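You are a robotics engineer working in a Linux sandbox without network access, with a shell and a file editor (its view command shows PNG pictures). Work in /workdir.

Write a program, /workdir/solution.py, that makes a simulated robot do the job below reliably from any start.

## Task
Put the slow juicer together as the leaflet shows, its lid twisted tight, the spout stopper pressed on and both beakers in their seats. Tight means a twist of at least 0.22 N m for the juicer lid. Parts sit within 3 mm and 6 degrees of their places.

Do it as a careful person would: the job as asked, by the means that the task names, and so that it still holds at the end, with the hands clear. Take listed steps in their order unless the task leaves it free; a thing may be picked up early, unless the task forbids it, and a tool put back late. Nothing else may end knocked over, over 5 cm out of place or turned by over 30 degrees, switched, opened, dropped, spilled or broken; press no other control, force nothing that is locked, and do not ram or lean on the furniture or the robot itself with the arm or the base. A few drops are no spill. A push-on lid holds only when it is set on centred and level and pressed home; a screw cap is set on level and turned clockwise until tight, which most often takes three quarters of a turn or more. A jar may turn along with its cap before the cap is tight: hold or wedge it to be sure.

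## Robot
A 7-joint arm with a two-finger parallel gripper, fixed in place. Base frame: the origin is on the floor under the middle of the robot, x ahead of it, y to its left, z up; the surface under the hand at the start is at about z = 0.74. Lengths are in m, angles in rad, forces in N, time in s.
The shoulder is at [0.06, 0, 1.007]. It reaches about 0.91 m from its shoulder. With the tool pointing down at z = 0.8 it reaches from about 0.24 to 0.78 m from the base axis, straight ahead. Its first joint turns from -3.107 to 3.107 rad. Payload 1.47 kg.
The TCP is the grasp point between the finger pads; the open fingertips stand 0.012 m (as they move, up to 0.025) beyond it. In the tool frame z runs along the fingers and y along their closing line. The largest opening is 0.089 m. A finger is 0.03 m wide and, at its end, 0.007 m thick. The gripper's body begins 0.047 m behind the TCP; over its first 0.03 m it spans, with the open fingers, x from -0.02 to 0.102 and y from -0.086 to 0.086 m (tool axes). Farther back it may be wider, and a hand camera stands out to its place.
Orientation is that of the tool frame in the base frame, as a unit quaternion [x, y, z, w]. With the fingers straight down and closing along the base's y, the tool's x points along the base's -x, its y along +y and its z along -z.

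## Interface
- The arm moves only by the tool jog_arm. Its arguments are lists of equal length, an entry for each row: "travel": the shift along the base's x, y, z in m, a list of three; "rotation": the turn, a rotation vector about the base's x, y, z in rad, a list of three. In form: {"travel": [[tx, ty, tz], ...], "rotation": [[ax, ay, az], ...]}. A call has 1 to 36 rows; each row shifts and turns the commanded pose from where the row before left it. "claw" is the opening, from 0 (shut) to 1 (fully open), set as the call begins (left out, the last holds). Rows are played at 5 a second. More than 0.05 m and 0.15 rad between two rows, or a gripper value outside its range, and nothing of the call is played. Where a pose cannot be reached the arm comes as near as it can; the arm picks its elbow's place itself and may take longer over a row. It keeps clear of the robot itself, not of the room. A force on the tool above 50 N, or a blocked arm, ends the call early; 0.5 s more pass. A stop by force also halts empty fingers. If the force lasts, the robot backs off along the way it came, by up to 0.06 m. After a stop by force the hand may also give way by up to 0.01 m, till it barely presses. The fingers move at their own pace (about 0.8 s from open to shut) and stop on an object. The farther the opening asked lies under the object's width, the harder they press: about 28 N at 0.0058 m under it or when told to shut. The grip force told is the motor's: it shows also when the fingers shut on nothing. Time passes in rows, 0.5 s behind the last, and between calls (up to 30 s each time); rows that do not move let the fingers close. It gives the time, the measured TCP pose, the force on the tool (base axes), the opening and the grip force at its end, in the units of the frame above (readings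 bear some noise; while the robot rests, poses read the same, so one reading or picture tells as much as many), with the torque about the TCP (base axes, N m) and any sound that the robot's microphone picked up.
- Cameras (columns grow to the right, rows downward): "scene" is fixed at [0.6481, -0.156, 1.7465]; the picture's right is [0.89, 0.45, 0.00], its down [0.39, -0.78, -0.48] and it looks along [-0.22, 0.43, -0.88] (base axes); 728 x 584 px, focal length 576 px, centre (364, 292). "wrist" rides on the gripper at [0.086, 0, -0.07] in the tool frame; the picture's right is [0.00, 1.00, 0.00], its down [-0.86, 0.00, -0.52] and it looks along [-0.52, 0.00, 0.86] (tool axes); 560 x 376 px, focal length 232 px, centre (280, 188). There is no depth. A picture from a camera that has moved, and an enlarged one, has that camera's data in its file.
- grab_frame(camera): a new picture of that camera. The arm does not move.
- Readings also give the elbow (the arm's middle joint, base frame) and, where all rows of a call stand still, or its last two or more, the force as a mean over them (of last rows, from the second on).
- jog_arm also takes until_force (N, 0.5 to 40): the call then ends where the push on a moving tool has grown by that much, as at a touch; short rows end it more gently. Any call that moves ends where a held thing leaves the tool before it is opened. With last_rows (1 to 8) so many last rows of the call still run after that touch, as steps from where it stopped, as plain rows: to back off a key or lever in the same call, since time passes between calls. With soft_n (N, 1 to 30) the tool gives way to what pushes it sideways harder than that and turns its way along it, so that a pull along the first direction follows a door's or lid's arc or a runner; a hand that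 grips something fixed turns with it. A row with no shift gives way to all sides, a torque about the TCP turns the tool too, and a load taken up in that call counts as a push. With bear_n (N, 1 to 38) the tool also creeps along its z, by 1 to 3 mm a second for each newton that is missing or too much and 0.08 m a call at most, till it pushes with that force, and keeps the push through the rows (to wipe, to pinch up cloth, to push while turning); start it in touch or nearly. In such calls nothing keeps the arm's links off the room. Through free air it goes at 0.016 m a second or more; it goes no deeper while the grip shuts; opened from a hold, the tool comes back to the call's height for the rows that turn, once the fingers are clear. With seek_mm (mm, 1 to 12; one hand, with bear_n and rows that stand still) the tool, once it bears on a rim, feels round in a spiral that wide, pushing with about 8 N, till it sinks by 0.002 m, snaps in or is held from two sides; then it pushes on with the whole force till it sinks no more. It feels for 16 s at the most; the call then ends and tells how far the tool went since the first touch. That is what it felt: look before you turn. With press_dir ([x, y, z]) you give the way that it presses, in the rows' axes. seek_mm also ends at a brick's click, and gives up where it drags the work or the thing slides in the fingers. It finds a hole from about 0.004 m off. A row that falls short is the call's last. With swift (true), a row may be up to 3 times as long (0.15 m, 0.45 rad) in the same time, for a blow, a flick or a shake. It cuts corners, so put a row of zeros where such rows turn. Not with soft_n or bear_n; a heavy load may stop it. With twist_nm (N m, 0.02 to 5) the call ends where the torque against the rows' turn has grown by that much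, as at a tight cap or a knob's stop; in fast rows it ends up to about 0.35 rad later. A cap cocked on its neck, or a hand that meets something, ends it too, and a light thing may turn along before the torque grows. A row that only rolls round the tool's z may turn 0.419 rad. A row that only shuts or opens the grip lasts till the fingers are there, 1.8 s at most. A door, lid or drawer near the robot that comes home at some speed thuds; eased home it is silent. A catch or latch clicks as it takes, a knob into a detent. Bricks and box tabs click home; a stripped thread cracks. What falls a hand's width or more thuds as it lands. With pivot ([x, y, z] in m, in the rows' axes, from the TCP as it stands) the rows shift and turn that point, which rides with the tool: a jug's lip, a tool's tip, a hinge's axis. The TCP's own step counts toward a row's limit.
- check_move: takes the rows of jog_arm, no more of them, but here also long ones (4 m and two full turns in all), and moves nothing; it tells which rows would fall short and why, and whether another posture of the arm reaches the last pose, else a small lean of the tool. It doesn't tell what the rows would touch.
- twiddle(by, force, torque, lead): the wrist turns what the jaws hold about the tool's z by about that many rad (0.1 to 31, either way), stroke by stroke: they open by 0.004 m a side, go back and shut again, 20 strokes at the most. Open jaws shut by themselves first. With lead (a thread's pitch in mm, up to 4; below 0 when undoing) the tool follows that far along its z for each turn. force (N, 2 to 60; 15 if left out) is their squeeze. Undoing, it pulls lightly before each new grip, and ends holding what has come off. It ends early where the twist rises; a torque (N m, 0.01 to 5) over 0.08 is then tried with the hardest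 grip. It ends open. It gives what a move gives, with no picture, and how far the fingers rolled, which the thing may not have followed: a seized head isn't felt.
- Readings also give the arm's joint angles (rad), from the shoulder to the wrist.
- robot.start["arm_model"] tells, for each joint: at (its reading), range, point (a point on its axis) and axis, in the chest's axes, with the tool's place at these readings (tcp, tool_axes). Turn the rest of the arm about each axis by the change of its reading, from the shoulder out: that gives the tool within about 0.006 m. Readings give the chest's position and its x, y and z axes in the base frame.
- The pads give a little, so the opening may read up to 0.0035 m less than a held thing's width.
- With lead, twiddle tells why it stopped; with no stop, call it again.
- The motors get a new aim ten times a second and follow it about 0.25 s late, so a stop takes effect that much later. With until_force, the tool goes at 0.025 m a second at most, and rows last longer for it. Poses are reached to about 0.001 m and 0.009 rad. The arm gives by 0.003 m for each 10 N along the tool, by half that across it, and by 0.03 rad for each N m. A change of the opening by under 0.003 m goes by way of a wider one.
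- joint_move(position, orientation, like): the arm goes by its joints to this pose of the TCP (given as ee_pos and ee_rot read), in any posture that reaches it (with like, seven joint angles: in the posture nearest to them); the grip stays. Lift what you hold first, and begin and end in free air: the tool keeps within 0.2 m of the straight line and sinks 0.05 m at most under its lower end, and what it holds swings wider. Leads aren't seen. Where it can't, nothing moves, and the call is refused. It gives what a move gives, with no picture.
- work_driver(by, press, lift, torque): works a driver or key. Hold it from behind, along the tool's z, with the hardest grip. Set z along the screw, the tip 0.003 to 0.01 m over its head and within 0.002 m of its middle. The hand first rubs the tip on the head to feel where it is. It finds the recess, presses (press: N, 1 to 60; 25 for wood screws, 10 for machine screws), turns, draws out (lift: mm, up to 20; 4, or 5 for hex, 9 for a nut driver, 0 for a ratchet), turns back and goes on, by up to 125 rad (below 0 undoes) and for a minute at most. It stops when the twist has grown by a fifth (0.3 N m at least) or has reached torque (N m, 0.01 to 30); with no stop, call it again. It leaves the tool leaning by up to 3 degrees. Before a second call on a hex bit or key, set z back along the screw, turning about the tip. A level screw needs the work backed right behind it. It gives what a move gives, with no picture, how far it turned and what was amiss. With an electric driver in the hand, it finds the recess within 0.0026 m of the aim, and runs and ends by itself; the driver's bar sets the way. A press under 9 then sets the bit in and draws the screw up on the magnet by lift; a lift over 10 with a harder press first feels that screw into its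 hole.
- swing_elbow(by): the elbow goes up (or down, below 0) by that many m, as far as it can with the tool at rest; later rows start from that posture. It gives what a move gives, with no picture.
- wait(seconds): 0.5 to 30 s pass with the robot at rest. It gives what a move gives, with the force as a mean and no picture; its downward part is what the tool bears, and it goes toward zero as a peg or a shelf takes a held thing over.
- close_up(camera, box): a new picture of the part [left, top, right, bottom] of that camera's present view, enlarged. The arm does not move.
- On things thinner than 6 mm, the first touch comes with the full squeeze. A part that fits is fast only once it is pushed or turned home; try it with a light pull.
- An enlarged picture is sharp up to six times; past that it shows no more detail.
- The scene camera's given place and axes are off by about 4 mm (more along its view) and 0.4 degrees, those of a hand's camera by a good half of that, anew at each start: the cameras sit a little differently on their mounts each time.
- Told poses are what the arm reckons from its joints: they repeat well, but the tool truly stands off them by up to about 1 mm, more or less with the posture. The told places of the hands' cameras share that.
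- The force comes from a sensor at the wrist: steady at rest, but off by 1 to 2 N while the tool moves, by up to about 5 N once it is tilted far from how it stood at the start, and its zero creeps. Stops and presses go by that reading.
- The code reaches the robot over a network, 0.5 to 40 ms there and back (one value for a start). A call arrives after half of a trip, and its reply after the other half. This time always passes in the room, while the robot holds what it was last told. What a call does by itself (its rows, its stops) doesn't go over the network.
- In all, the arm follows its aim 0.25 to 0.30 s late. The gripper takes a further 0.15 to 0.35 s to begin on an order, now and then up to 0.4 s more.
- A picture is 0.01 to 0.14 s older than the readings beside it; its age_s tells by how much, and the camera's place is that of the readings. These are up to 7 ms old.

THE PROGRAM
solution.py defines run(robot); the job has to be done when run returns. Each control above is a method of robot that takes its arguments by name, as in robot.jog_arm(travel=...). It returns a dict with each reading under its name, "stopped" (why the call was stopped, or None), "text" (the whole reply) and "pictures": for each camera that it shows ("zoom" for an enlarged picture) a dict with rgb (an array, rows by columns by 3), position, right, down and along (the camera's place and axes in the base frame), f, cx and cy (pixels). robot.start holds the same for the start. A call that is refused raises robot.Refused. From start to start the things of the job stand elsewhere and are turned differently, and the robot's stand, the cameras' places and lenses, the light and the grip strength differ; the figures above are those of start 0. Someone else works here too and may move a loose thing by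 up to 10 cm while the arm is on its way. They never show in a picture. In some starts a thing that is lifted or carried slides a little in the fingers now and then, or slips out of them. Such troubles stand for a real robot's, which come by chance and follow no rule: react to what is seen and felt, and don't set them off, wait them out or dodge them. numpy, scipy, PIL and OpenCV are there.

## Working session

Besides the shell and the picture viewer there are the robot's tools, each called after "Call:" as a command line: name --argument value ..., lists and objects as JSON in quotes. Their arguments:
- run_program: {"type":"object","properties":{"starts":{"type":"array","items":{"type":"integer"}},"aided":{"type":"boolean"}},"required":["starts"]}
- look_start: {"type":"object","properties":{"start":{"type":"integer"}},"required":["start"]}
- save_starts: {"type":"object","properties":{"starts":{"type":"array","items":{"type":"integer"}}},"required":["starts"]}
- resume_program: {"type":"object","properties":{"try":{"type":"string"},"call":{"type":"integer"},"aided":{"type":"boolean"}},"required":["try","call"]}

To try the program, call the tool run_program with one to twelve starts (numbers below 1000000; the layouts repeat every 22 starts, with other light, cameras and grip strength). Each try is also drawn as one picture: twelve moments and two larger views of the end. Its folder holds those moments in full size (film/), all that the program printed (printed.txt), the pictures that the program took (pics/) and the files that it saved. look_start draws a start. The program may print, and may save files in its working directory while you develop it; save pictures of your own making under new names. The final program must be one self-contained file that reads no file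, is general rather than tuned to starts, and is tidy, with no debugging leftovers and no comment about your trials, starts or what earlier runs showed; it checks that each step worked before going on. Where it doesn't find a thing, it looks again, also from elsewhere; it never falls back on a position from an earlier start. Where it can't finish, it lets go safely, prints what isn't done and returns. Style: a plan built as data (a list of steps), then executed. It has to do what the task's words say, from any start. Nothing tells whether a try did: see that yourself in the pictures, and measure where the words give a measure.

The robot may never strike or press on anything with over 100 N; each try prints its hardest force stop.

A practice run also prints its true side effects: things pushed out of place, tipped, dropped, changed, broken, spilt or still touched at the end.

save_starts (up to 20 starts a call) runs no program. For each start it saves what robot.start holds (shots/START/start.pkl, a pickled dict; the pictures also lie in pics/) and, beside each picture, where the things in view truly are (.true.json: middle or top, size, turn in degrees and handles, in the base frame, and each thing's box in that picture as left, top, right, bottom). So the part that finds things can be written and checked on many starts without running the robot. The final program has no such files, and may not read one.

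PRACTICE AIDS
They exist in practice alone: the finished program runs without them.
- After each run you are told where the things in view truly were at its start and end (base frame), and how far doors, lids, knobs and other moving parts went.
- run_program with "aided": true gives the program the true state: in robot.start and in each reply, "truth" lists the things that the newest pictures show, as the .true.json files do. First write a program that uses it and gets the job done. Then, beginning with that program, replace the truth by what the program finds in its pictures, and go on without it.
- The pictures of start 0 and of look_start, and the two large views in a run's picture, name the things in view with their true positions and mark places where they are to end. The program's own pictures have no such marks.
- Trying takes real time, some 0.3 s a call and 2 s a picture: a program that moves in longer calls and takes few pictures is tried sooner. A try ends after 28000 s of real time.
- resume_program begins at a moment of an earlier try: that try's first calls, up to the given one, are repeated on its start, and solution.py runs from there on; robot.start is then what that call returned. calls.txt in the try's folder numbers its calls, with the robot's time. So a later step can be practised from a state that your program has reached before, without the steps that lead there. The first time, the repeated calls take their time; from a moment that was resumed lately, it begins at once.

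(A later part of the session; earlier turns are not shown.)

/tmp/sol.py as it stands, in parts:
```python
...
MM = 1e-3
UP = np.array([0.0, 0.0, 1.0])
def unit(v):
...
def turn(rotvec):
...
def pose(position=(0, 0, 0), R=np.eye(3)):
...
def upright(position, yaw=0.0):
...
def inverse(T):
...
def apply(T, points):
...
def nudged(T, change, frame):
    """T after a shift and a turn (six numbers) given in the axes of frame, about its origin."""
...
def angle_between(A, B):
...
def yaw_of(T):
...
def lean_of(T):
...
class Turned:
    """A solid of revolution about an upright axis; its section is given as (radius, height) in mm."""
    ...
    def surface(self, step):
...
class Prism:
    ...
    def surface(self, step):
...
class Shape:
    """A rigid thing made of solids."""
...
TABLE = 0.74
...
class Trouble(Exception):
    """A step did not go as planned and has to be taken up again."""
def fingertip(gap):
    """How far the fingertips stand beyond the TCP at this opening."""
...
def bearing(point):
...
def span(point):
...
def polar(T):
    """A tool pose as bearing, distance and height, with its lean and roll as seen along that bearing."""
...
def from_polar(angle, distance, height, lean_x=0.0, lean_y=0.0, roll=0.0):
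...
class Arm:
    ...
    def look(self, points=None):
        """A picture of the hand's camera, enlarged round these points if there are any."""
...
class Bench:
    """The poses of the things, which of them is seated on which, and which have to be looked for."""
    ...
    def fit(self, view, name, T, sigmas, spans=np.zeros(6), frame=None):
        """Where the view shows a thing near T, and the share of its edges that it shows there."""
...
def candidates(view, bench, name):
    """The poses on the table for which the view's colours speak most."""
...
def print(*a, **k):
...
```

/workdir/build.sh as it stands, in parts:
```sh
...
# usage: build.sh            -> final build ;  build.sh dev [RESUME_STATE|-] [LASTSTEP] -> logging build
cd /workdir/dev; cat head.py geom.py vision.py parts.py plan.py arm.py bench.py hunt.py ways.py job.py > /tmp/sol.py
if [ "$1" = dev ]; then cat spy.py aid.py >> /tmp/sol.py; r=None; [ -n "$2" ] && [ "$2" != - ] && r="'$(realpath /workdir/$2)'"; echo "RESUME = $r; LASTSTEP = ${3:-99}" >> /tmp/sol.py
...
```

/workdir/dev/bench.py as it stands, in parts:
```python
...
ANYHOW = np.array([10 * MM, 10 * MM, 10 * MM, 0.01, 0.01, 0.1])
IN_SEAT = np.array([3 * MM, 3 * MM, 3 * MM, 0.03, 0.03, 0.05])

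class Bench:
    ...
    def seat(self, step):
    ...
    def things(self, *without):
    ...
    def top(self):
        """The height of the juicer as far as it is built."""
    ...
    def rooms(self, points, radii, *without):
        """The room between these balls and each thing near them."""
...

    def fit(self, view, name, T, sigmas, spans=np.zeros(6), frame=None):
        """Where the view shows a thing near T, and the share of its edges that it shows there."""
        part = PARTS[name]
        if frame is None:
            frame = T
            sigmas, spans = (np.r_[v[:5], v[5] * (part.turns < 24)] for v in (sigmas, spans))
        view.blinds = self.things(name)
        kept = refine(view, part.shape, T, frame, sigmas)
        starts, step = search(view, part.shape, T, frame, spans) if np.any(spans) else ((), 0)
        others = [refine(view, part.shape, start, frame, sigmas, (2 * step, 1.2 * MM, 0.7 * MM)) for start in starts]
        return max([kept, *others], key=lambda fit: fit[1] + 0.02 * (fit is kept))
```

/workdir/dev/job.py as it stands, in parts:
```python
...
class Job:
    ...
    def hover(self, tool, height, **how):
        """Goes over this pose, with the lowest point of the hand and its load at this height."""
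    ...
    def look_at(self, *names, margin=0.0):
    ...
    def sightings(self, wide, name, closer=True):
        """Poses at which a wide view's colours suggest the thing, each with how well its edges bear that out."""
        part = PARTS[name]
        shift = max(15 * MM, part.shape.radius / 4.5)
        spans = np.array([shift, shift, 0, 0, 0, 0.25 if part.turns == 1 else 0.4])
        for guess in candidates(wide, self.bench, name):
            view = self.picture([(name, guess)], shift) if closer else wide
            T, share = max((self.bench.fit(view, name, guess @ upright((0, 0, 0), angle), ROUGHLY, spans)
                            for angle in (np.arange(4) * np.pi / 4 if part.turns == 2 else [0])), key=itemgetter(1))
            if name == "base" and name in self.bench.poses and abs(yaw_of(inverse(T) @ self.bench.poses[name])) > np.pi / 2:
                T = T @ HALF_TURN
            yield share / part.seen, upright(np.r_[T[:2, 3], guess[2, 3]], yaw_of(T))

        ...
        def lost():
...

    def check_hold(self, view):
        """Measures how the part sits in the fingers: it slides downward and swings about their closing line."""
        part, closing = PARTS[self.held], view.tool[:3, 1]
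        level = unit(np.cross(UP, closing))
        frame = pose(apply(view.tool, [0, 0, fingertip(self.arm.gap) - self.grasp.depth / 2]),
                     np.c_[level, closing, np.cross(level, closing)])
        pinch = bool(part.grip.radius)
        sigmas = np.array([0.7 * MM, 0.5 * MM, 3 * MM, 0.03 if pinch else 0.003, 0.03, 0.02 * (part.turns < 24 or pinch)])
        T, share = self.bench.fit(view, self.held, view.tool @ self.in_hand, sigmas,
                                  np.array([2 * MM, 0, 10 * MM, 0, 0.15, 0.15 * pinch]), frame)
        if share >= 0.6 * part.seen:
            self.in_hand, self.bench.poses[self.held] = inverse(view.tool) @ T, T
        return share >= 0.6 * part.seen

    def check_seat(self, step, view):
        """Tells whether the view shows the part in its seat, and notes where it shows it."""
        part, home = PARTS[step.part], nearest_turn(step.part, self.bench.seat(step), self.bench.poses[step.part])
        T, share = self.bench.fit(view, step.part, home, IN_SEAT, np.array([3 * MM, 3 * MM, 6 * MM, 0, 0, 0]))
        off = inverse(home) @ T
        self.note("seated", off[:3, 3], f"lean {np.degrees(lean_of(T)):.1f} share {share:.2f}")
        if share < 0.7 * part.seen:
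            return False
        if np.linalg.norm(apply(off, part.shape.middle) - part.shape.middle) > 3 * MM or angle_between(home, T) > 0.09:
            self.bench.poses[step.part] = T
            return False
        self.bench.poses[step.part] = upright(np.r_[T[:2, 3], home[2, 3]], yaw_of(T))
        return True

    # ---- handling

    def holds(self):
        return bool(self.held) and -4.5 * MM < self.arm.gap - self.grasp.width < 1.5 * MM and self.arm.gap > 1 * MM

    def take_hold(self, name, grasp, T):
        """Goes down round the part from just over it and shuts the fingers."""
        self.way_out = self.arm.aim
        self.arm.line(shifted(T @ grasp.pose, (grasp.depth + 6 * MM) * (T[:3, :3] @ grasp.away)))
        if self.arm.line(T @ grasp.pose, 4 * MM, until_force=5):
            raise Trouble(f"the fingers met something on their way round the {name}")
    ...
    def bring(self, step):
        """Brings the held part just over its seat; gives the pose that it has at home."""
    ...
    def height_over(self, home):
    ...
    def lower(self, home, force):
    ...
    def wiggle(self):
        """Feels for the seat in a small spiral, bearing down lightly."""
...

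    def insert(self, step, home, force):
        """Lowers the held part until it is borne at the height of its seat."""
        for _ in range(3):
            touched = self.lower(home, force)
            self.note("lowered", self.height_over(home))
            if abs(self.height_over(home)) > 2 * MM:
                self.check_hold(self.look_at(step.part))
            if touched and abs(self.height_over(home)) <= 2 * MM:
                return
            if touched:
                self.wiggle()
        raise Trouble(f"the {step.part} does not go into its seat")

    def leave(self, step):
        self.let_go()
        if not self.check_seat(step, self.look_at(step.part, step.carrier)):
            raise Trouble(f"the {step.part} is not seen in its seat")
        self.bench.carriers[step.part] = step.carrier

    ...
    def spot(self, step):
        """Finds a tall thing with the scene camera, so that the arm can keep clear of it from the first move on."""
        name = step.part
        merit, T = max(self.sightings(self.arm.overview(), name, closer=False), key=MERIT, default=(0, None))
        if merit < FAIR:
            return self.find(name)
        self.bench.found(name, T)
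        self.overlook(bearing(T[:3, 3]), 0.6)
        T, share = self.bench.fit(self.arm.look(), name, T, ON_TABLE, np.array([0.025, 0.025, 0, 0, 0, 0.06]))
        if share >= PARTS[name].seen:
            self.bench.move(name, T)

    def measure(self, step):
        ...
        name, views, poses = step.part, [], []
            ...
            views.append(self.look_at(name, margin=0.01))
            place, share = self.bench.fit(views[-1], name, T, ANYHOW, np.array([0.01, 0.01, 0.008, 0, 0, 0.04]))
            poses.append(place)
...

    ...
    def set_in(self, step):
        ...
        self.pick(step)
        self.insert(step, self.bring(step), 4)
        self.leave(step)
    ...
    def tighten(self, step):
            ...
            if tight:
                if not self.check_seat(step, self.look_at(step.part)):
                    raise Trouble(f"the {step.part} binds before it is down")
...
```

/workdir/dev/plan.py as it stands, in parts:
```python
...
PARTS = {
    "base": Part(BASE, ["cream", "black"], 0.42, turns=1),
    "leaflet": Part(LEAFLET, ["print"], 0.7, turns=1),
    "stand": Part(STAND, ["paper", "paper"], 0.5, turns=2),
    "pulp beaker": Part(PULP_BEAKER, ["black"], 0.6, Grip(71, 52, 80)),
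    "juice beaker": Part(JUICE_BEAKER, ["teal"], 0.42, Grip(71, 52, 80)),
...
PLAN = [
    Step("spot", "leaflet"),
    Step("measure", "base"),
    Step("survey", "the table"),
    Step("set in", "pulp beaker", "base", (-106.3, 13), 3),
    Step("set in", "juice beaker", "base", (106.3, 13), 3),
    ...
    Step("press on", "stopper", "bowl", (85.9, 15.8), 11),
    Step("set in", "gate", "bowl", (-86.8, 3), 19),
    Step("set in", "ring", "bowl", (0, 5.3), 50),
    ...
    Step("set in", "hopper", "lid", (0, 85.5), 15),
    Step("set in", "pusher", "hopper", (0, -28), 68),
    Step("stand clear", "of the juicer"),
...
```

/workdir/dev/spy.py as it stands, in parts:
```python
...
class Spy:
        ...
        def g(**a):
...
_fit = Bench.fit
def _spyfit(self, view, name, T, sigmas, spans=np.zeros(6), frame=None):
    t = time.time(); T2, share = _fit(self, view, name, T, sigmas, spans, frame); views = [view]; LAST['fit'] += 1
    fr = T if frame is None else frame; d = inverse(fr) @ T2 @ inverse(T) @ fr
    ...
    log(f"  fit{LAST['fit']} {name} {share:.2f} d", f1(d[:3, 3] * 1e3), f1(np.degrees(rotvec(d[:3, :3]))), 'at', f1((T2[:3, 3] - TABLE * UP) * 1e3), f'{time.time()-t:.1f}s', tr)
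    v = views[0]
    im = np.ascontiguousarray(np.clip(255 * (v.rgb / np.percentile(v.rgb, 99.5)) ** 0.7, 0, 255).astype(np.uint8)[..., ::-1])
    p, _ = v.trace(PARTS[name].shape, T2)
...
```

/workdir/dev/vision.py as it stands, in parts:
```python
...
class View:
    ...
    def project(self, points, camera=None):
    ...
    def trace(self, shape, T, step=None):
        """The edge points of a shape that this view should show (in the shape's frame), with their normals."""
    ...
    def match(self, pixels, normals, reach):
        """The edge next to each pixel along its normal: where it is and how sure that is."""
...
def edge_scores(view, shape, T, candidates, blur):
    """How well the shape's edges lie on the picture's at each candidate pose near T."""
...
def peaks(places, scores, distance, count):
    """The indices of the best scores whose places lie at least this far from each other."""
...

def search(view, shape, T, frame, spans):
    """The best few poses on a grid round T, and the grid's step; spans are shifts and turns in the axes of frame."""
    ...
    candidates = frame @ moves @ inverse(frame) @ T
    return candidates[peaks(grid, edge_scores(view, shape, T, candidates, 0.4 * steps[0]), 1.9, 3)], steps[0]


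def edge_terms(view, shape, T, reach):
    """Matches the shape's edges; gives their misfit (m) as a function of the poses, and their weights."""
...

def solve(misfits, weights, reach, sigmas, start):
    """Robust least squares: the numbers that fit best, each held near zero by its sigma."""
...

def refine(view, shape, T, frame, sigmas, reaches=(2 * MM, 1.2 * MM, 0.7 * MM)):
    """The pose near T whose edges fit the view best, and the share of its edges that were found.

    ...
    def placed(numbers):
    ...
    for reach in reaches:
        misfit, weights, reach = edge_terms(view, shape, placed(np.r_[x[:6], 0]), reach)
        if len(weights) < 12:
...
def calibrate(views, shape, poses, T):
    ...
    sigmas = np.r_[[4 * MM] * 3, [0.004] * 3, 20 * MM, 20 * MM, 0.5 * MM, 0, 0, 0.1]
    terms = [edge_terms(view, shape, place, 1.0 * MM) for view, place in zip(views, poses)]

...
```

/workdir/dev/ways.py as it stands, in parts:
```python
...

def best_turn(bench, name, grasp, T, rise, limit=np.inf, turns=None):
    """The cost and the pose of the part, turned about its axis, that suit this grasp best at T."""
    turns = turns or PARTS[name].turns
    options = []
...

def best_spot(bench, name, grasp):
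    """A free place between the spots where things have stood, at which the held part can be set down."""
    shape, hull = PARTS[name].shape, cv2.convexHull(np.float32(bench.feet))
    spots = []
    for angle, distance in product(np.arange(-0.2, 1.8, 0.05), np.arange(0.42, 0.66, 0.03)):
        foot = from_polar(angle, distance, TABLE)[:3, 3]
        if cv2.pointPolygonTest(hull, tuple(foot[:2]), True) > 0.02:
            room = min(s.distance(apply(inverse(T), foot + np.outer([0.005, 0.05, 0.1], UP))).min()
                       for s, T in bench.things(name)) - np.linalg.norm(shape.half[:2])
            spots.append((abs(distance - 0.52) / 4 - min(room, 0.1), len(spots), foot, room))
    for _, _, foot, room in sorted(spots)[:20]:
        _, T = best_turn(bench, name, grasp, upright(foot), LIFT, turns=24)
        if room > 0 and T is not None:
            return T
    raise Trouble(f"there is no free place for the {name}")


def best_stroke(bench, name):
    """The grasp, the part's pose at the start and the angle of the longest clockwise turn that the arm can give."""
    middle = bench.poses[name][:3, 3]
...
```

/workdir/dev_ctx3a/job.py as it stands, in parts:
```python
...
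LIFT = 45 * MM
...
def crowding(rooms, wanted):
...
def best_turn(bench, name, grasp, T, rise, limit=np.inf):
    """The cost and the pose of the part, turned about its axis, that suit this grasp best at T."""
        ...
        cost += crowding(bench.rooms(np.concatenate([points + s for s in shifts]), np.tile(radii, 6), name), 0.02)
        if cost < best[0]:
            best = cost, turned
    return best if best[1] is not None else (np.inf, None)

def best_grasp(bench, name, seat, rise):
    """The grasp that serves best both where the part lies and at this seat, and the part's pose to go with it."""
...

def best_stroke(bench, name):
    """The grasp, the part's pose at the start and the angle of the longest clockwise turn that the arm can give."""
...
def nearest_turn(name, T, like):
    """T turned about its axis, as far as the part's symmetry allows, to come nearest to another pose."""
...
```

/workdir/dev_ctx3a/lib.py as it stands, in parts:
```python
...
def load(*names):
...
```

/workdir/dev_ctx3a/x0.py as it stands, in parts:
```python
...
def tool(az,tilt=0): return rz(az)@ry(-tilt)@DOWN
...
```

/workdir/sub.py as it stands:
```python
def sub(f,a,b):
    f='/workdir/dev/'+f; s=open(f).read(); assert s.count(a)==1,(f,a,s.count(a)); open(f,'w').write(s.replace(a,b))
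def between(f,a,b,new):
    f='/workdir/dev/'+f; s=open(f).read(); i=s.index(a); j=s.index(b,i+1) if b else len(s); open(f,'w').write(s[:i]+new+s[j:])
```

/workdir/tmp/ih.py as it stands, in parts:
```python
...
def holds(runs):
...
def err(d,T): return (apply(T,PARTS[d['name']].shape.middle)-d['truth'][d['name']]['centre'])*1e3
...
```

View /workdir/tmp/a.png

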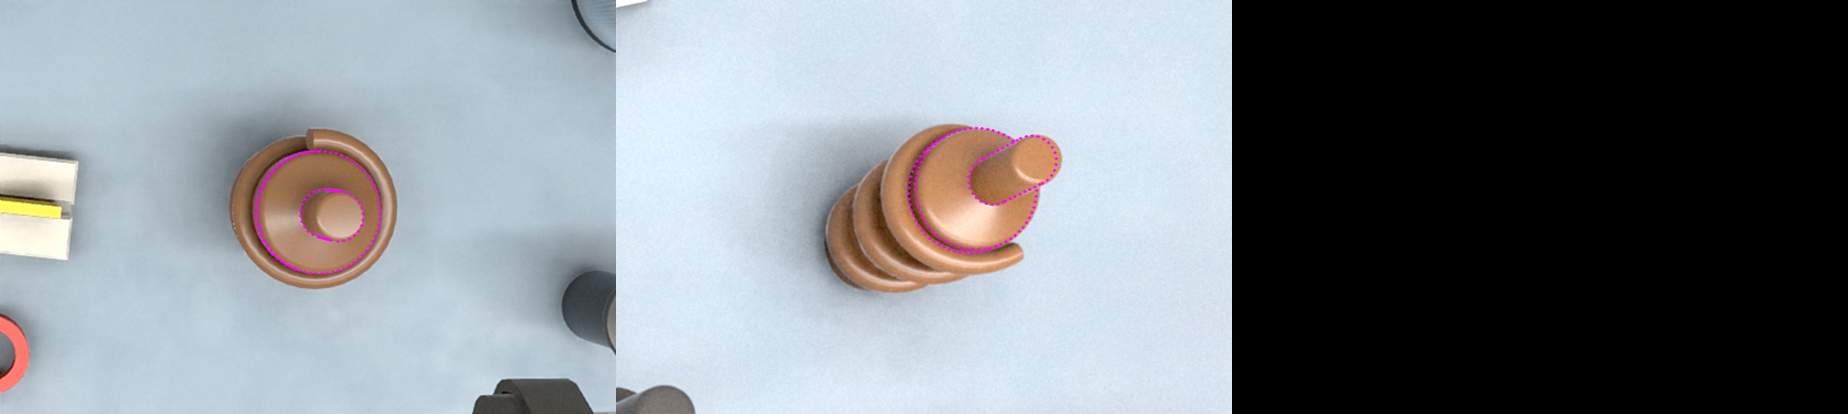

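```bash
cd /workdir; python - <<'E'
from sub import *
between('parts.py','AUGER =','LID =','''AUGER = Shape(Turned([(0, 52), (18, 52), (22.4, 58.4), (8.7, 66.3), (8.7, 82.9), (7.4, 84.2), (0, 84.2)]),
              Turned([(0, 0), (20, 0), (25, 8), (30, 49), (22.3, 53), (22.3, 58), (0, 58)], drawn=False))
''')
E
cat > tmp/ih2.py <<'E'
exec(open('/workdir/tmp/ih.py').read().split("if __name__")[0])
for d in holds([12,13,16]):
    n=d['name']; v=d['v']; b=Bench(); b.poses=d['poses']; b.lost=set()
    if PARTS[n].grip.radius or d['id'] in ('16_3_122','16_3_124','16_3_126','16_3_127','16_3_128','16_3_129','16_19_97','16_19_99'): continue
    T0=d['T0']; fr=d['frame']
    A,sa=b.fit(v,n,T0,np.array([.2*MM,.3*MM,3*MM,.003,.004,.01*(PARTS[n].turns<24)]),np.array([0,0,12*MM,0,0,0]),fr)
    B,sb=b.fit(v,n,T0,np.array([.7*MM,.3*MM,3*MM,.003,.03,.01*(PARTS[n].turns<24)]),np.array([2*MM,0,12*MM,0,.15,0]),fr)
    print(d['id'].ljust(9),n.ljust(13),f'{sa:.2f} {sb:.2f} slide {(A-T0)[2,3]*1e3:5.1f}',err(d,A).round(1),err(d,B).round(1),'tilt',d['truth'][n]['tilt'],round(np.degrees(lean_of(A))),round(np.degrees(lean_of(B))))
E
python tmp/ih2.py | awk '{k=$2$3; if (c[k]++<7) print}' | sort -k2,3 | cut -c1-120
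```

```text
13_4_3    lid           0.44 0.44 slide  -1.6 [-0.3 -1.2  0.1] [-0.4 -1.2  0.1] tilt 0 0 0
13_4_5    lid           0.47 0.47 slide  -1.6 [ 0.3 -1.   0.6] [ 0.2 -1.   0.6] tilt 0 0 0
12_4_7    pulp beaker   0.64 0.70 slide   7.7 [ 0.2 -1.   0.3] [ 0.  -0.6  0.3] tilt 0 0 0
12_4_9    pulp beaker   0.73 0.81 slide   7.3 [ 0.3 -0.6  0.5] [ 0.4 -0.7  0.6] tilt 0 0 0
12_4_80   auger         0.54 0.54 slide  -0.4 [0.9 0.5 0. ] [1.  0.6 0.2] tilt 0 0 0
12_4_82   auger         0.58 0.56 slide  -0.4 [ 0.2  0.4 -0.2] [5.9 6.1 5.5] tilt 0 0 6
16_7_96   basket        0.54 0.55 slide  -0.1 [-0.7 -0.4  0.3] [-0.6 -0.2  0.4] tilt 0 0 0
12_4_75   basket        0.55 0.56 slide   0.4 [ 0.8 -0.3  0.2] [ 0.8 -0.3  0.1] tilt 0 0 0
12_4_73   basket        0.56 0.55 slide   0.4 [ 0.5 -1.   1. ] [ 0.4 -1.1  0.9] tilt 0 0 0
16_7_98   basket        0.59 0.62 slide  -0.0 [-1.  -1.  -0.2] [-0.9 -0.8 -0.1] tilt 0 0 0
12_4_50   gate          0.69 0.97 slide   0.4 [ 0.2 -1.7  0.6] [ 0.6 -2.   0.3] tilt 0 0 1
12_4_46   gate          0.70 0.97 slide   0.4 [ 0.8 -1.6  0.3] [ 1.1 -1.9  0. ] tilt 0 0 1
16_3_84   gate          0.75 0.98 slide   0.5 [ 0.2 -0.   0.4] [ 0.5 -0.3  0.4] tilt 0 0 1
16_7_74   gate          0.81 0.95 slide   0.2 [-0.3 -1.1  0.6] [-0.1 -1.3  0.4] tilt 0 0 1
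12_4_42   gate          0.85 0.97 slide   0.6 [ 0.3 -1.1  0.8] [ 0.7 -1.4  0.3] tilt 0 0 1
12_4_52   gate          0.94 0.98 slide   0.5 [ 0.7 -1.   0.2] [ 0.4 -0.6  1.1] tilt 1 1 0
16_7_76   gate          0.96 0.98 slide  -0.2 [ 0.3 -0.7 -0.3] [ 0.2 -0.6 -0.2] tilt 1 1 1
12_4_48   gate          0.97 0.97 slide   0.4 [ 0.4 -1.4  1. ] [ 0.4 -1.5  0.9] tilt 1 1 0
16_3_86   gate          0.97 0.99 slide   0.8 [0.1 0.2 0.5] [0.1 0.2 0.4] tilt 1 1 1
12_4_44   gate          0.99 0.99 slide   0.4 [ 0.2 -1.5  0.1] [-0.2 -1.2  0.9] tilt 1 1 0
12_4_14   juice beaker  0.58 0.57 slide   0.4 [-0.3 -1.1  0.2] [-0.3 -1.1  0.3] tilt 0 0 0
12_4_16   juice beaker  0.54 0.54 slide   0.2 [-0.  -0.5 -0.1] [ 0.1 -0.6  0. ] tilt 0 0 0
16_3_51   juice beaker  0.65 0.65 slide   0.3 [ 0.1  0.2 -0.1] [ 0.1  0.1 -0.1] tilt 0 0 0
12_4_87   lid           0.42 0.44 slide  -2.5 [-0.2 -1.3  0.7] [-0.4 -1.4  0.5] tilt 0 0 0
16_3_44   pulp beaker   0.80 0.81 slide   0.2 [-0.7  0.6  0.1] [-0.7  0.4 -0.1] tilt 0 0 0
16_7_81   ring          0.49 0.76 slide   0.5 [0.1 0.  0.4] [-0.9 -1.8 -1.4] tilt 0 0 0
16_3_91   ring          0.53 0.74 slide   0.7 [0.2 1.2 0.9] [-1.  -0.3 -0.9] tilt 1 0 1
12_4_57   ring          0.56 0.70 slide   1.1 [ 0.5 -0.7  0.3] [-0.2 -1.4 -0.8] tilt 1 0 0
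16_7_83   ring          0.57 0.79 slide   0.7 [ 0.2 -0.3  0.4] [-0.8 -2.1 -1.4] tilt 0 0 0
12_4_59   ring          0.70 0.80 slide   1.1 [-0.4 -0.5  0.6] [-0.6 -0.7  0.3] tilt 1 0 0
16_3_93   ring          0.78 0.87 slide   1.0 [-0.2  0.8  0.5] [-1.4 -0.7 -1.7] tilt 1 0 0
16_3_95   ring          0.92 0.96 slide   0.8 [-0.4  0.5 -0. ] [-1.  -0.2 -0.9] tilt 0 1 1
16_7_85   ring          0.93 0.92 slide   0.8 [-0.3  0.3  0.5] [-1.3 -1.2 -1.3] tilt 1 0 0
16_3_58   sieve         0.75 0.75 slide   0.6 [0.  0.8 0.3] [0.  0.6 0.1] tilt 0 0 0
16_7_52   sieve         0.75 0.77 slide   0.2 [ 0.3 -0.3  0.8] [ 0.  -0.3  0.6] tilt 0 0 0
16_7_54   sieve         0.75 0.74 slide   0.4 [-0.2 -1.1  1. ] [-0.4 -1.   0.6] tilt 0 0 0
12_4_21   sieve         0.76 0.75 slide   0.0 [-0.4 -1.   0.3] [-0.5 -1.   0.2] tilt 0 0 0
12_4_23   sieve         0.76 0.76 slide  -0.0 [-0.3 -0.7  0. ] [-0.3 -0.7  0.1] tilt 0 0 0
16_3_60   sieve         0.79 0.80 slide   0.7 [-0.1  0.3  0.9] [-0.1  0.1  0.7] tilt 0 0 1
16_7_67   stopper       0.55 0.72 slide   0.3 [-0.4 -0.9  0.1] [-1.7  0.5 -1.6] tilt 0 0 0
12_4_35   stopper       0.62 0.83 slide   0.6 [ 0.  -0.6 -0.3] [-0.1 -0.4 -0.4] tilt 0 0 1
16_3_77   stopper       0.66 0.68 slide   0.7 [-0.4  1.2  0.5] [-0.4  1.2  0.5] tilt 1 0 0
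16_3_79   stopper       0.69 0.74 slide   0.7 [-0.3  1.2  0. ] [-1.2  2.5  1.3] tilt 1 0 11
16_7_69   stopper       0.74 0.72 slide   0.4 [-0.1 -1.  -0.2] [-0.1 -1.  -0.3] tilt 0 0 0
12_4_37   stopper       0.76 0.83 slide   0.6 [ 0.1 -0.9  0.1] [ 0.  -0.8 -0.1] tilt 0 0 0
16_3_118  auger         0.59 0.63 slide   1.8 [0.6 0.6 1.7] [1.2 1.4 3.9] tilt 5 6 8
16_3_132  auger         0.59 0.59 slide -10.6 [-0.1  0.3 -3.8] [2.4 3.4 4.1] tilt 0 0 3
16_3_113  auger         0.60 0.55 slide  -2.2 [ 0.6  0.1 -1.8] [3.6 3.7 4.9] tilt 0 0 4
16_3_117  auger         0.61 0.65 slide   1.7 [0.6 0.1 2. ] [ 0.1 -0.5  4.3] tilt 6 6 11
16_3_136  auger         0.61 0.78 slide  -8.1 [ 0.6  0.5 -1.7] [3.4 3.9 4. ] tilt 6 6 2
16_3_115  auger         0.62 0.66 slide   1.7 [0.8 0.8 1.8] [4.1 4.7 2.7] tilt 6 6 0
16_3_134  auger         0.62 0.69 slide  -4.7 [0.2 0.6 1.7] [3.4 4.5 1.5] tilt 8 8 0
16_7_105  auger         0.63 0.69 slide  -0.8 [-0.9 -0.1 -0.7] [ 0.4  1.2 -0.7] tilt 3 3 3
16_7_103  auger         0.64 0.69 slide  -1.1 [-0.5 -0.3 -0.8] [-0.3 -0.  -0.5] tilt 0 0 3
16_7_107  auger         0.71 0.62 slide  -3.0 [-1.1 -1.4 -1.2] [2.6 2.3 4.2] tilt 1 3 2
16_3_106  basket        0.61 0.62 slide   0.3 [-0.   0.3  0.6] [-0.   0.3  0.6] tilt 0 0 0
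16_3_108  basket        0.63 0.63 slide   0.4 [-0.   0.6  0.1] [-0.   0.6  0.2] tilt 0 0 0
16_19_90  gate          0.75 0.96 slide   0.3 [-0.9  0.2  0.4] [-0.7  0.   0.3] tilt 0 0 1
16_19_92  gate          0.97 0.97 slide   0.3 [-0.8 -0.5 -0.4] [-0.8 -0.5 -0.4] tilt 1 1 0
16_10_45  juice beaker  0.62 0.63 slide   0.1 [-1.1  0.6 -0.2] [-1.1  0.6 -0.3] tilt 0 0 0
16_10_47  juice beaker  0.55 0.54 slide   0.2 [-0.1  0.7 -0. ] [-0.1  0.7 -0.1] tilt 0 0 0
16_19_61  juice beaker  0.55 0.59 slide   0.3 [-0.6  1.   0.6] [-1.   1.2  0.2] tilt 0 0 0
16_19_63  juice beaker  0.48 0.50 slide   0.3 [0.2 0.2 1.2] [-0.1  0.3  0.9] tilt 0 1 0
16_7_113  lid           0.51 0.52 slide  -0.2 [-0.6 -0.9 -0.1] [-0.6 -0.8 -0.1] tilt 0 0 0
16_7_111  lid           0.52 0.52 slide  -0.2 [-0.7 -0.4 -0.2] [-0.7 -0.4 -0.2] tilt 0 0 0
16_10_38  pulp beaker   0.81 0.80 slide   0.4 [-0.9  0.8  0.4] [-0.9  0.8  0.2] tilt 1 0 0
16_10_40  pulp beaker   0.76 0.76 slide   0.4 [-0.9 -0.2  0.4] [-0.9 -0.2  0.4] tilt 1 0 0
16_19_54  pulp beaker   0.73 0.79 slide   0.3 [-0.8  0.   0.3] [-1.1  0.1 -0. ] tilt 0 0 0
16_19_56  pulp beaker   0.61 0.64 slide   0.2 [-0.4  0.2 -0.3] [-0.6  0.3 -0.4] tilt 0 0 0
16_7_133  pusher        0.53 0.78 slide   2.4 [ 0.6 -0.3  8. ] [ 0.1 -1.2  4.2] tilt 5 8 6
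16_7_126  pusher        0.55 0.59 slide  -5.6 [ 0.1 -1.2  0.6] [ 0.6 -0.6  5.6] tilt 1 0 1
16_7_128  pusher        0.58 0.62 slide  -5.5 [-0.  -0.7  0.5] [ 0.1 -0.6  3.5] tilt 1 1 4
16_7_131  pusher        0.62 0.87 slide   2.9 [0.7 0.3 8.6] [-0.9 -1.3 -0.4] tilt 0 3 1
16_7_132  pusher        0.65 0.87 slide   2.1 [0.8 0.5 7.8] [-0.7 -1.  -0.3] tilt 0 3 1
16_7_136  pusher        0.70 0.70 slide  -0.1 [-1.  -0.2  0. ] [-0.9 -0.1  0. ] tilt 0 0 0
16_7_138  pusher        0.71 0.72 slide  -0.0 [-0.5 -0.2 -0.7] [-0.4 -0.1 -0.6] tilt 0 0 0
16_7_130  pusher        0.73 0.80 slide  -0.7 [ 0.3 -0.2  5.2] [-0.4 -0.8  3.2] tilt 2 3 2
16_10_52  sieve         0.74 0.74 slide   0.8 [-0.6  0.1  0.2] [-0.9  0.  -0.2] tilt 0 0 0
16_10_54  sieve         0.76 0.79 slide   0.8 [0.3 0.5 1. ] [0.1 0.5 0.7] tilt 0 0 0
16_19_70  sieve         0.76 0.76 slide  -0.1 [-0.8  0.4  0. ] [-0.8  0.3  0.1] tilt 1 0 0
16_19_68  sieve         0.77 0.76 slide  -0.1 [-0.8  0.9 -0.4] [-0.9  1.  -0.4] tilt 0 0 0
16_19_83  stopper       0.74 0.73 slide   0.8 [-1.1  0.9 -0.8] [-1.2  0.9 -1.2] tilt 1 0 0
16_19_85  stopper       0.79 0.81 slide   0.5 [-0.4  0.9 -0.9] [-0.5  0.9 -0.9] tilt 1 0 0
16_19_104 ring          0.61 0.75 slide   0.4 [-0.7  0.8 -0.3] [-0.2 -1.1 -2.2] tilt 1 0 0
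16_19_106 ring          0.66 0.68 slide   0.6 [-0.6  0.7 -0.2] [-0.6  0.6 -0.4] tilt 1 0 1
16_19_108 ring          0.94 0.96 slide   0.5 [-0.9 -0.4  0.1] [-0.6 -1.2 -0.8] tilt 0 0 1
```

```bash
cd /workdir; ls -la --time-style=full-iso runs/016_start*/log.txt runs/016_start*/state0.pkl | awk '{print $7,$9}'; grep -h "seated" runs/016_*/log.txt | awk '{print}' | head -50 | paste - - | cut -c1-140; du -sh runs; df -h /workdir | tail -1
```

```text
20:54:03.737312522 runs/016_start10/log.txt
20:48:37.558000456 runs/016_start10/state0.pkl
20:59:43.733323034 runs/016_start19/log.txt
20:48:38.231677664 runs/016_start19/state0.pkl
21:05:20.997333462 runs/016_start3/log.txt
20:48:37.208523928 runs/016_start3/state0.pkl
21:05:07.693333050 runs/016_start7/log.txt
20:48:38.837671109 runs/016_start7/state0.pkl
    seated [0.49 0.82 0.19] lean 0.3 share 0.81	    seated [ 0.3  -0.14  0.18] lean 0.1 share 0.61
    seated [0.55 0.14 0.05] lean 0.3 share 0.79	    seated [ 1.17  0.56 -0.86] lean 0.5 share 0.78
    seated [ 0.06  0.08 -0.55] lean 0.2 share 0.60	    seated [0.8  0.22 0.03] lean 0.1 share 0.79
    seated [-0.05  0.09 -0.23] lean 0.3 share 0.51	    seated [-0.65  0.75  0.48] lean 0.2 share 0.88
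    seated [ 0.68 -0.58  3.19] lean 0.3 share 0.87	    seated [-0.49 -0.3   1.06] lean 0.3 share 0.75
    seated [-0.54 -0.13 -3.88] lean 0.2 share 0.78	    seated [ 0.7  -0.7  -0.06] lean 0.4 share 0.86
    seated [-0.28  0.7  -0.06] lean 0.0 share 0.62	    seated [ 0.38 -0.65  0.04] lean 0.2 share 0.79
    seated [-0.3  -0.37 -0.43] lean 0.6 share 0.50	    seated [-0.78 -0.69  0.64] lean 0.2 share 0.82
    seated [ 0.22 -0.13  1.71] lean 0.1 share 0.84	    seated [ 0.64 -0.07 -1.41] lean 0.2 share 0.87
    seated [-0.25  0.43  0.46] lean 0.2 share 0.71	    seated [0.56 0.3  0.95] lean 0.3 share 0.80
    seated [1.47 1.06 2.78] lean 0.6 share 0.66	    seated [1.43 0.11 2.96] lean 0.6 share 0.73
    seated [ 0.75 -1.17 -0.08] lean 0.4 share 0.81	    seated [ 0.1  -0.71  0.18] lean 0.1 share 0.64
    seated [0.03 0.81 0.48] lean 0.1 share 0.75	    seated [-0.44  0.04 -0.5 ] lean 0.4 share 0.52
    seated [-0.17  0.26 -0.04] lean 0.1 share 0.85	    seated [ 1.06 -0.45  2.27] lean 0.2 share 0.87
    seated [-0.18 -0.04 -1.29] lean 0.2 share 0.80	    seated [0.61 0.06 0.44] lean 0.1 share 0.70
    seated [ 0.87 -0.58  0.61] lean 0.3 share 0.74	    seated [0.09 0.33 0.49] lean 0.6 share 0.71
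    seated [0.12 0.07 0.24] lean 0.1 share 0.59	    seated [ 0.19 -0.23  0.27] lean 0.1 share 0.60
    seated [ 0.45 -0.6   0.96] lean 0.2 share 0.80	    seated [0.53 0.3  1.52] lean 0.1 share 0.75
1.1G	runs
/dev/vda        252G  2.5G   79G   4% /
```

```bash
cd /workdir; python - <<'E'
from sub import *
sub('plan.py','(-86.8, 3), 19','(-86.8, 4), 18')
sub('plan.py','(0, -28), 68','(0, -27.3), 68')
sub('vision.py','def search(view, shape','def search(views, shape')
sub('vision.py','''    return candidates[peaks(grid, edge_scores(view, shape, T, candidates, 0.4 * steps[0]), 1.9, 3)], steps[0]''','''    scores = sum(edge_scores(view, shape, T, candidates, 0.4 * steps[0]) for view in views)
    return candidates[peaks(grid, scores, 1.9, 3)], steps[0]''')
between('vision.py','def edge_terms','def solve','''def edge_terms(views, shape, poses, reach):
    """Matches the shape's edges in each view at its pose.

    Gives their misfit (m) as a function of the shape's pose and the cameras', their weights and the reach that was used.
    """
    terms, weights, reaches = [], [], []
    for view, T in zip(views, poses):
        points, normals = view.trace(shape, T)
        scale = view.scale(apply(T, shape.middle))
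        found, sure = view.match(view.project(apply(T, points)), normals, max(reach * scale, 1.5))
        terms.append((view, points, found, normals / scale))
        weights.append(sure)
        reaches.append(max(reach, 1.5 / scale))

    def misfit(place, correction=None):
        cameras = [view.camera if correction is None else view.told @ correction for view in views]
        return np.concatenate([np.sum((view.project(apply(place, points), camera) - found) * across, 1)
                               for (view, points, found, across), camera in zip(terms, cameras)])

    return misfit, np.concatenate(weights), max(reaches)


''')
sub('vision.py','def refine(view, shape','def refine(views, shape')
sub('vision.py','edges fit the view best','edges fit the views best')
sub('vision.py','edge_terms(view, shape, placed(np.r_[x[:6], 0]), reach)','edge_terms(views, shape, [placed(np.r_[x[:6], 0])] * len(views), reach)')
between('vision.py','    terms = [edge_terms(view, shape, place',None,'''    misfit, weights, _ = edge_terms(views, shape, poses, 1.0 * MM)

    def unpack(numbers):
        return nudged(T, numbers[6:], T), pose(numbers[:3], turn(numbers[3:6]))

    x = np.zeros(12)
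    for reach in (30 * MM, 1.5 * MM, 1.0 * MM, 0.7 * MM):
        x = solve(lambda numbers: misfit(*unpack(numbers)), weights, reach, sigmas, x)
        fitted, correction = unpack(x)
        for view in views:
            view.camera = view.told @ correction
        misfit, weights, _ = edge_terms(views, shape, [fitted] * len(views), min(reach, 1.5 * MM))
    return float(np.median(np.abs(misfit(fitted)))), correction, fitted
''')
between('bench.py','    def fit(',None,'''    def fit(self, views, name, T, sigmas, spans=np.zeros(6), frame=None):
        """Where the views show a thing near T, and the share of its edges that they show there."""
        part = PARTS[name]
        if frame is None:
            frame = T
            sigmas, spans = (np.r_[v[:5], v[5] * (part.turns < 24)] for v in (sigmas, spans))
        for view in views:
            view.blinds = self.things(name)
        kept = refine(views, part.shape, T, frame, sigmas)
        starts, step = search(views, part.shape, T, frame, spans) if np.any(spans) else ((), 0)
        others = [refine(views, part.shape, start, frame, sigmas, (2 * step, 1.2 * MM, 0.7 * MM)) for start in starts]
        return max([kept, *others], key=lambda fit: fit[1] + 0.02 * (fit is kept))
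''')
sub('bench.py','IN_SEAT = np.array([3 * MM, 3 * MM, 3 * MM, 0.03, 0.03, 0.05])','IN_SEAT = np.array([0.6 * MM, 0.6 * MM, 3 * MM, 0.02, 0.02, 0.05])\nNEAR_SEAT = np.array([5 * MM, 5 * MM, 5 * MM, 0.1, 0.1, 0.1])\nSLID = np.array([0.2 * MM, 0.3 * MM, 3 * MM, 0.003, 0.004, 0.01])\nSWUNG = np.array([0.7 * MM, 0.5 * MM, 3 * MM, 0.03, 0.03, 0.02])')
import re
s=open('dev/job.py').read()
s=s.replace('self.bench.fit(view, ','self.bench.fit([view], ').replace('self.bench.fit(self.arm.look(), ','self.bench.fit([self.arm.look()], ').replace('self.bench.fit(views[-1], ','self.bench.fit(views[-1:], ')
open('dev/job.py','w').write(s)
between('job.py','    def check_hold','    # ---- handling','''    def check_hold(self, view):
        """Measures how the part sits in the fingers: it slides downward, and swings where its wall is pinched."""
        part, closing = PARTS[self.held], view.tool[:3, 1]
        level = unit(np.cross(UP, closing))
        frame = pose(apply(view.tool, [0, 0, fingertip(self.arm.gap) - self.grasp.depth / 2]),
                     np.c_[level, closing, np.cross(level, closing)])
        pinched = bool(part.grip.radius)
        ways = [(SLID, np.array([0, 0, 12 * MM, 0, 0, 0])), (SWUNG, np.array([2 * MM, 0, 12 * MM, 0, 0.15, 0.15 * pinched]))]
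        for sigmas, spans in ways[pinched:]:
            T, share = self.bench.fit([view], self.held, view.tool @ self.in_hand, sigmas, spans, frame)
            if share >= 0.7 * part.seen:
                self.in_hand, self.bench.poses[self.held] = inverse(view.tool) @ T, T
                return True
        return False

    def check_seat(self, step):
        """Tells whether the part is seen in its seat, in doubt from two sides, and notes where it is seen."""
        name, part = step.part, PARTS[step.part]
        home = self.bench.poses[name] = nearest_turn(name, self.bench.seat(step), self.bench.poses[name])
        views = []
        for sigmas, shift in ((IN_SEAT, 0), (NEAR_SEAT, 4 * MM)):
            if views:
                roll = polar(self.arm.aim)[5]
                self.hover(from_polar(bearing(home[:3, 3]), span(home[:3, 3]), TABLE, roll=roll - np.copysign(1.8, roll)),
                           max(self.bench.top(), home[2, 3] + part.shape.height) + 0.03)
            views.append(self.look_at(name, step.carrier))
            T, share = self.bench.fit(views, name, home, sigmas, np.array([shift, shift, 6 * MM + shift, 0, 0, 0]))
            off = np.linalg.norm(apply(T, part.shape.middle) - apply(home, part.shape.middle))
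            self.note("seated", (inverse(home) @ T)[:3, 3], f"lean {np.degrees(lean_of(T)):.1f} share {share:.2f}")
            if share >= 0.8 * part.seen and off < 2 * MM + shift / 4 and angle_between(home, T) < 0.08:
                self.bench.poses[name] = upright(np.r_[T[:2, 3], home[2, 3]], yaw_of(T))
                return True
        self.bench.poses[name] = T
        if share < 0.8 * part.seen:
            self.bench.lost.add(name)
        return False

''')
sub('job.py','self.check_seat(step, self.look_at(step.part, step.carrier))','self.check_seat(step)')
sub('job.py','self.check_seat(step, self.look_at(step.part))','self.check_seat(step)')
between('job.py','    def insert(','    def leave','''    def insert(self, step, home):
        """Lowers the held part until it is borne at the height of its seat."""
        for slack in (2 * MM, 2 * MM, 5 * MM):
            touched = self.lower(home, 4)
            self.note("lowered", self.height_over(home))
            if abs(self.height_over(home)) > 2 * MM:
                self.check_hold(self.look_at(step.part))
            if touched and self.height_over(home) <= slack:
                return
            if touched:
                self.wiggle()
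        raise Trouble(f"the {step.part} does not go into its seat")

''')
sub('job.py','self.insert(step, self.bring(step), 4)','self.insert(step, self.bring(step))')
between('ways.py','def best_spot','def best_stroke','''def best_spot(bench, name, grasp):
    """A free place between the spots where things have stood, at which the held part can be set down."""
    shape, hull = PARTS[name].shape, cv2.convexHull(np.float32(bench.feet))
    spots = []
    for angle, distance in product(np.arange(-0.2, 1.8, 0.04), np.arange(0.40, 0.72, 0.02)):
        foot = from_polar(angle, distance, TABLE)[:3, 3]
        if cv2.pointPolygonTest(hull, tuple(foot[:2]), True) > 0.01:
            room = min(s.distance(apply(inverse(T), foot + np.outer([0.005, 0.05, 0.1], UP))).min()
                       for s, T in bench.things(name)) - shape.half[:2].min()
            if room > 6 * MM:
                spots.append((abs(distance - 0.52) / 4 - min(room, 0.08), foot))
    for _, foot in sorted(spots, key=itemgetter(0))[:40]:
        _, T = best_turn(bench, name, grasp, upright(foot), LIFT, free=True)
        if T is not None:
            return T
    raise Trouble(f"there is no free place for the {name}")


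''')
sub('ways.py','''limit=np.inf, turns=None):
    """The cost and the pose of the part, turned about its axis, that suit this grasp best at T."""
    turns = turns or PARTS[name].turns''','''limit=np.inf, free=False):
    """The cost and the pose of the part, turned about its axis, that suit this grasp best at T.

    A free part is set down on the table: it may stand any way round, but has to keep clear of the other things.
    """
    turns = 24 if free else PARTS[name].turns''')
sub('ways.py','''        if cost < best[0]:
            best = cost, turned
    return best if''','''        if free:
            skin = apply(turned, PARTS[name].shape.surface(6 * MM))
            cost += crowding(bench.rooms(skin, np.full(len(skin), 5 * MM), name), 0.02)
        if cost < best[0]:
            best = cost, turned
    return best if''')
sub('spy.py','''def _spyfit(self, view, name, T, sigmas, spans=np.zeros(6), frame=None):
    t = time.time(); T2, share = _fit(self, view, name, T, sigmas, spans, frame); views = [view];''','''def _spyfit(self, views, name, T, sigmas, spans=np.zeros(6), frame=None):
    t = time.time(); T2, share = _fit(self, views, name, T, sigmas, spans, frame);''')
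sub('spy.py','v = views[0]\n','v = views[-1]\n')
E
cat > tmp/sp.py <<'E'
import os,time; os.environ['MODS']='geom vision parts plan arm bench hunt ways job'
exec(open('/workdir/dev/off.py').read())
st=pickle.load(open('runs/016_start10/state6.pkl','rb')); b=Bench(); b.__dict__.update(st['bench'])
t=time.time(); g,T=best_grasp(b,'bowl',[]); print(np.degrees(g.tilt),time.time()-t)
S=best_spot(b,'bowl',g); print(S[:3,3],np.degrees(yaw_of(S)),time.time()-t)
b.poses['bowl']=S; g,T=best_grasp(b,'bowl',[(b.seat(PLAN[6]),.041)]); print(g and np.degrees(g.tilt),time.time()-t)
E
python tmp/sp.py; sed -i 's/b.fit(d\[.v.\],/b.fit([d["v"]],/g; s/C,F,m=calibrate.*/m,C,F=calibrate([d["v"] for d in ds],BASE,P,T0); F={"base":F}/' tmp/cal.py; python tmp/cal.py | head -2 | cut -c1-150; ./build.sh dev
```

```text
32.0 0.11438345909118652
[0.31 0.46 0.74] 0.0 0.6088290214538574
0.0 1.1281416416168213
7 0 False [0.69 0.75 0.73 0.67] z [-5.72 -5.56 -5.76 -5.4 ] C [ 0.93 -0.84 -6.69] [-0.09  0.02  0.01] m 0.24 [0.25 0.26 0.24 0.28] err [-0.6  -0.25 -0
7 0 True [0.56 0.66 0.62 0.55] z [-5.6  -5.49 -5.93 -5.63] C [ 0.92 -0.61 -6.66] [-0.05  0.02  0.01] m 0.36 [0.24 0.23 0.24 0.21] err [-0.68 -0.28 -0.
1528 /workdir/solution.py
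```

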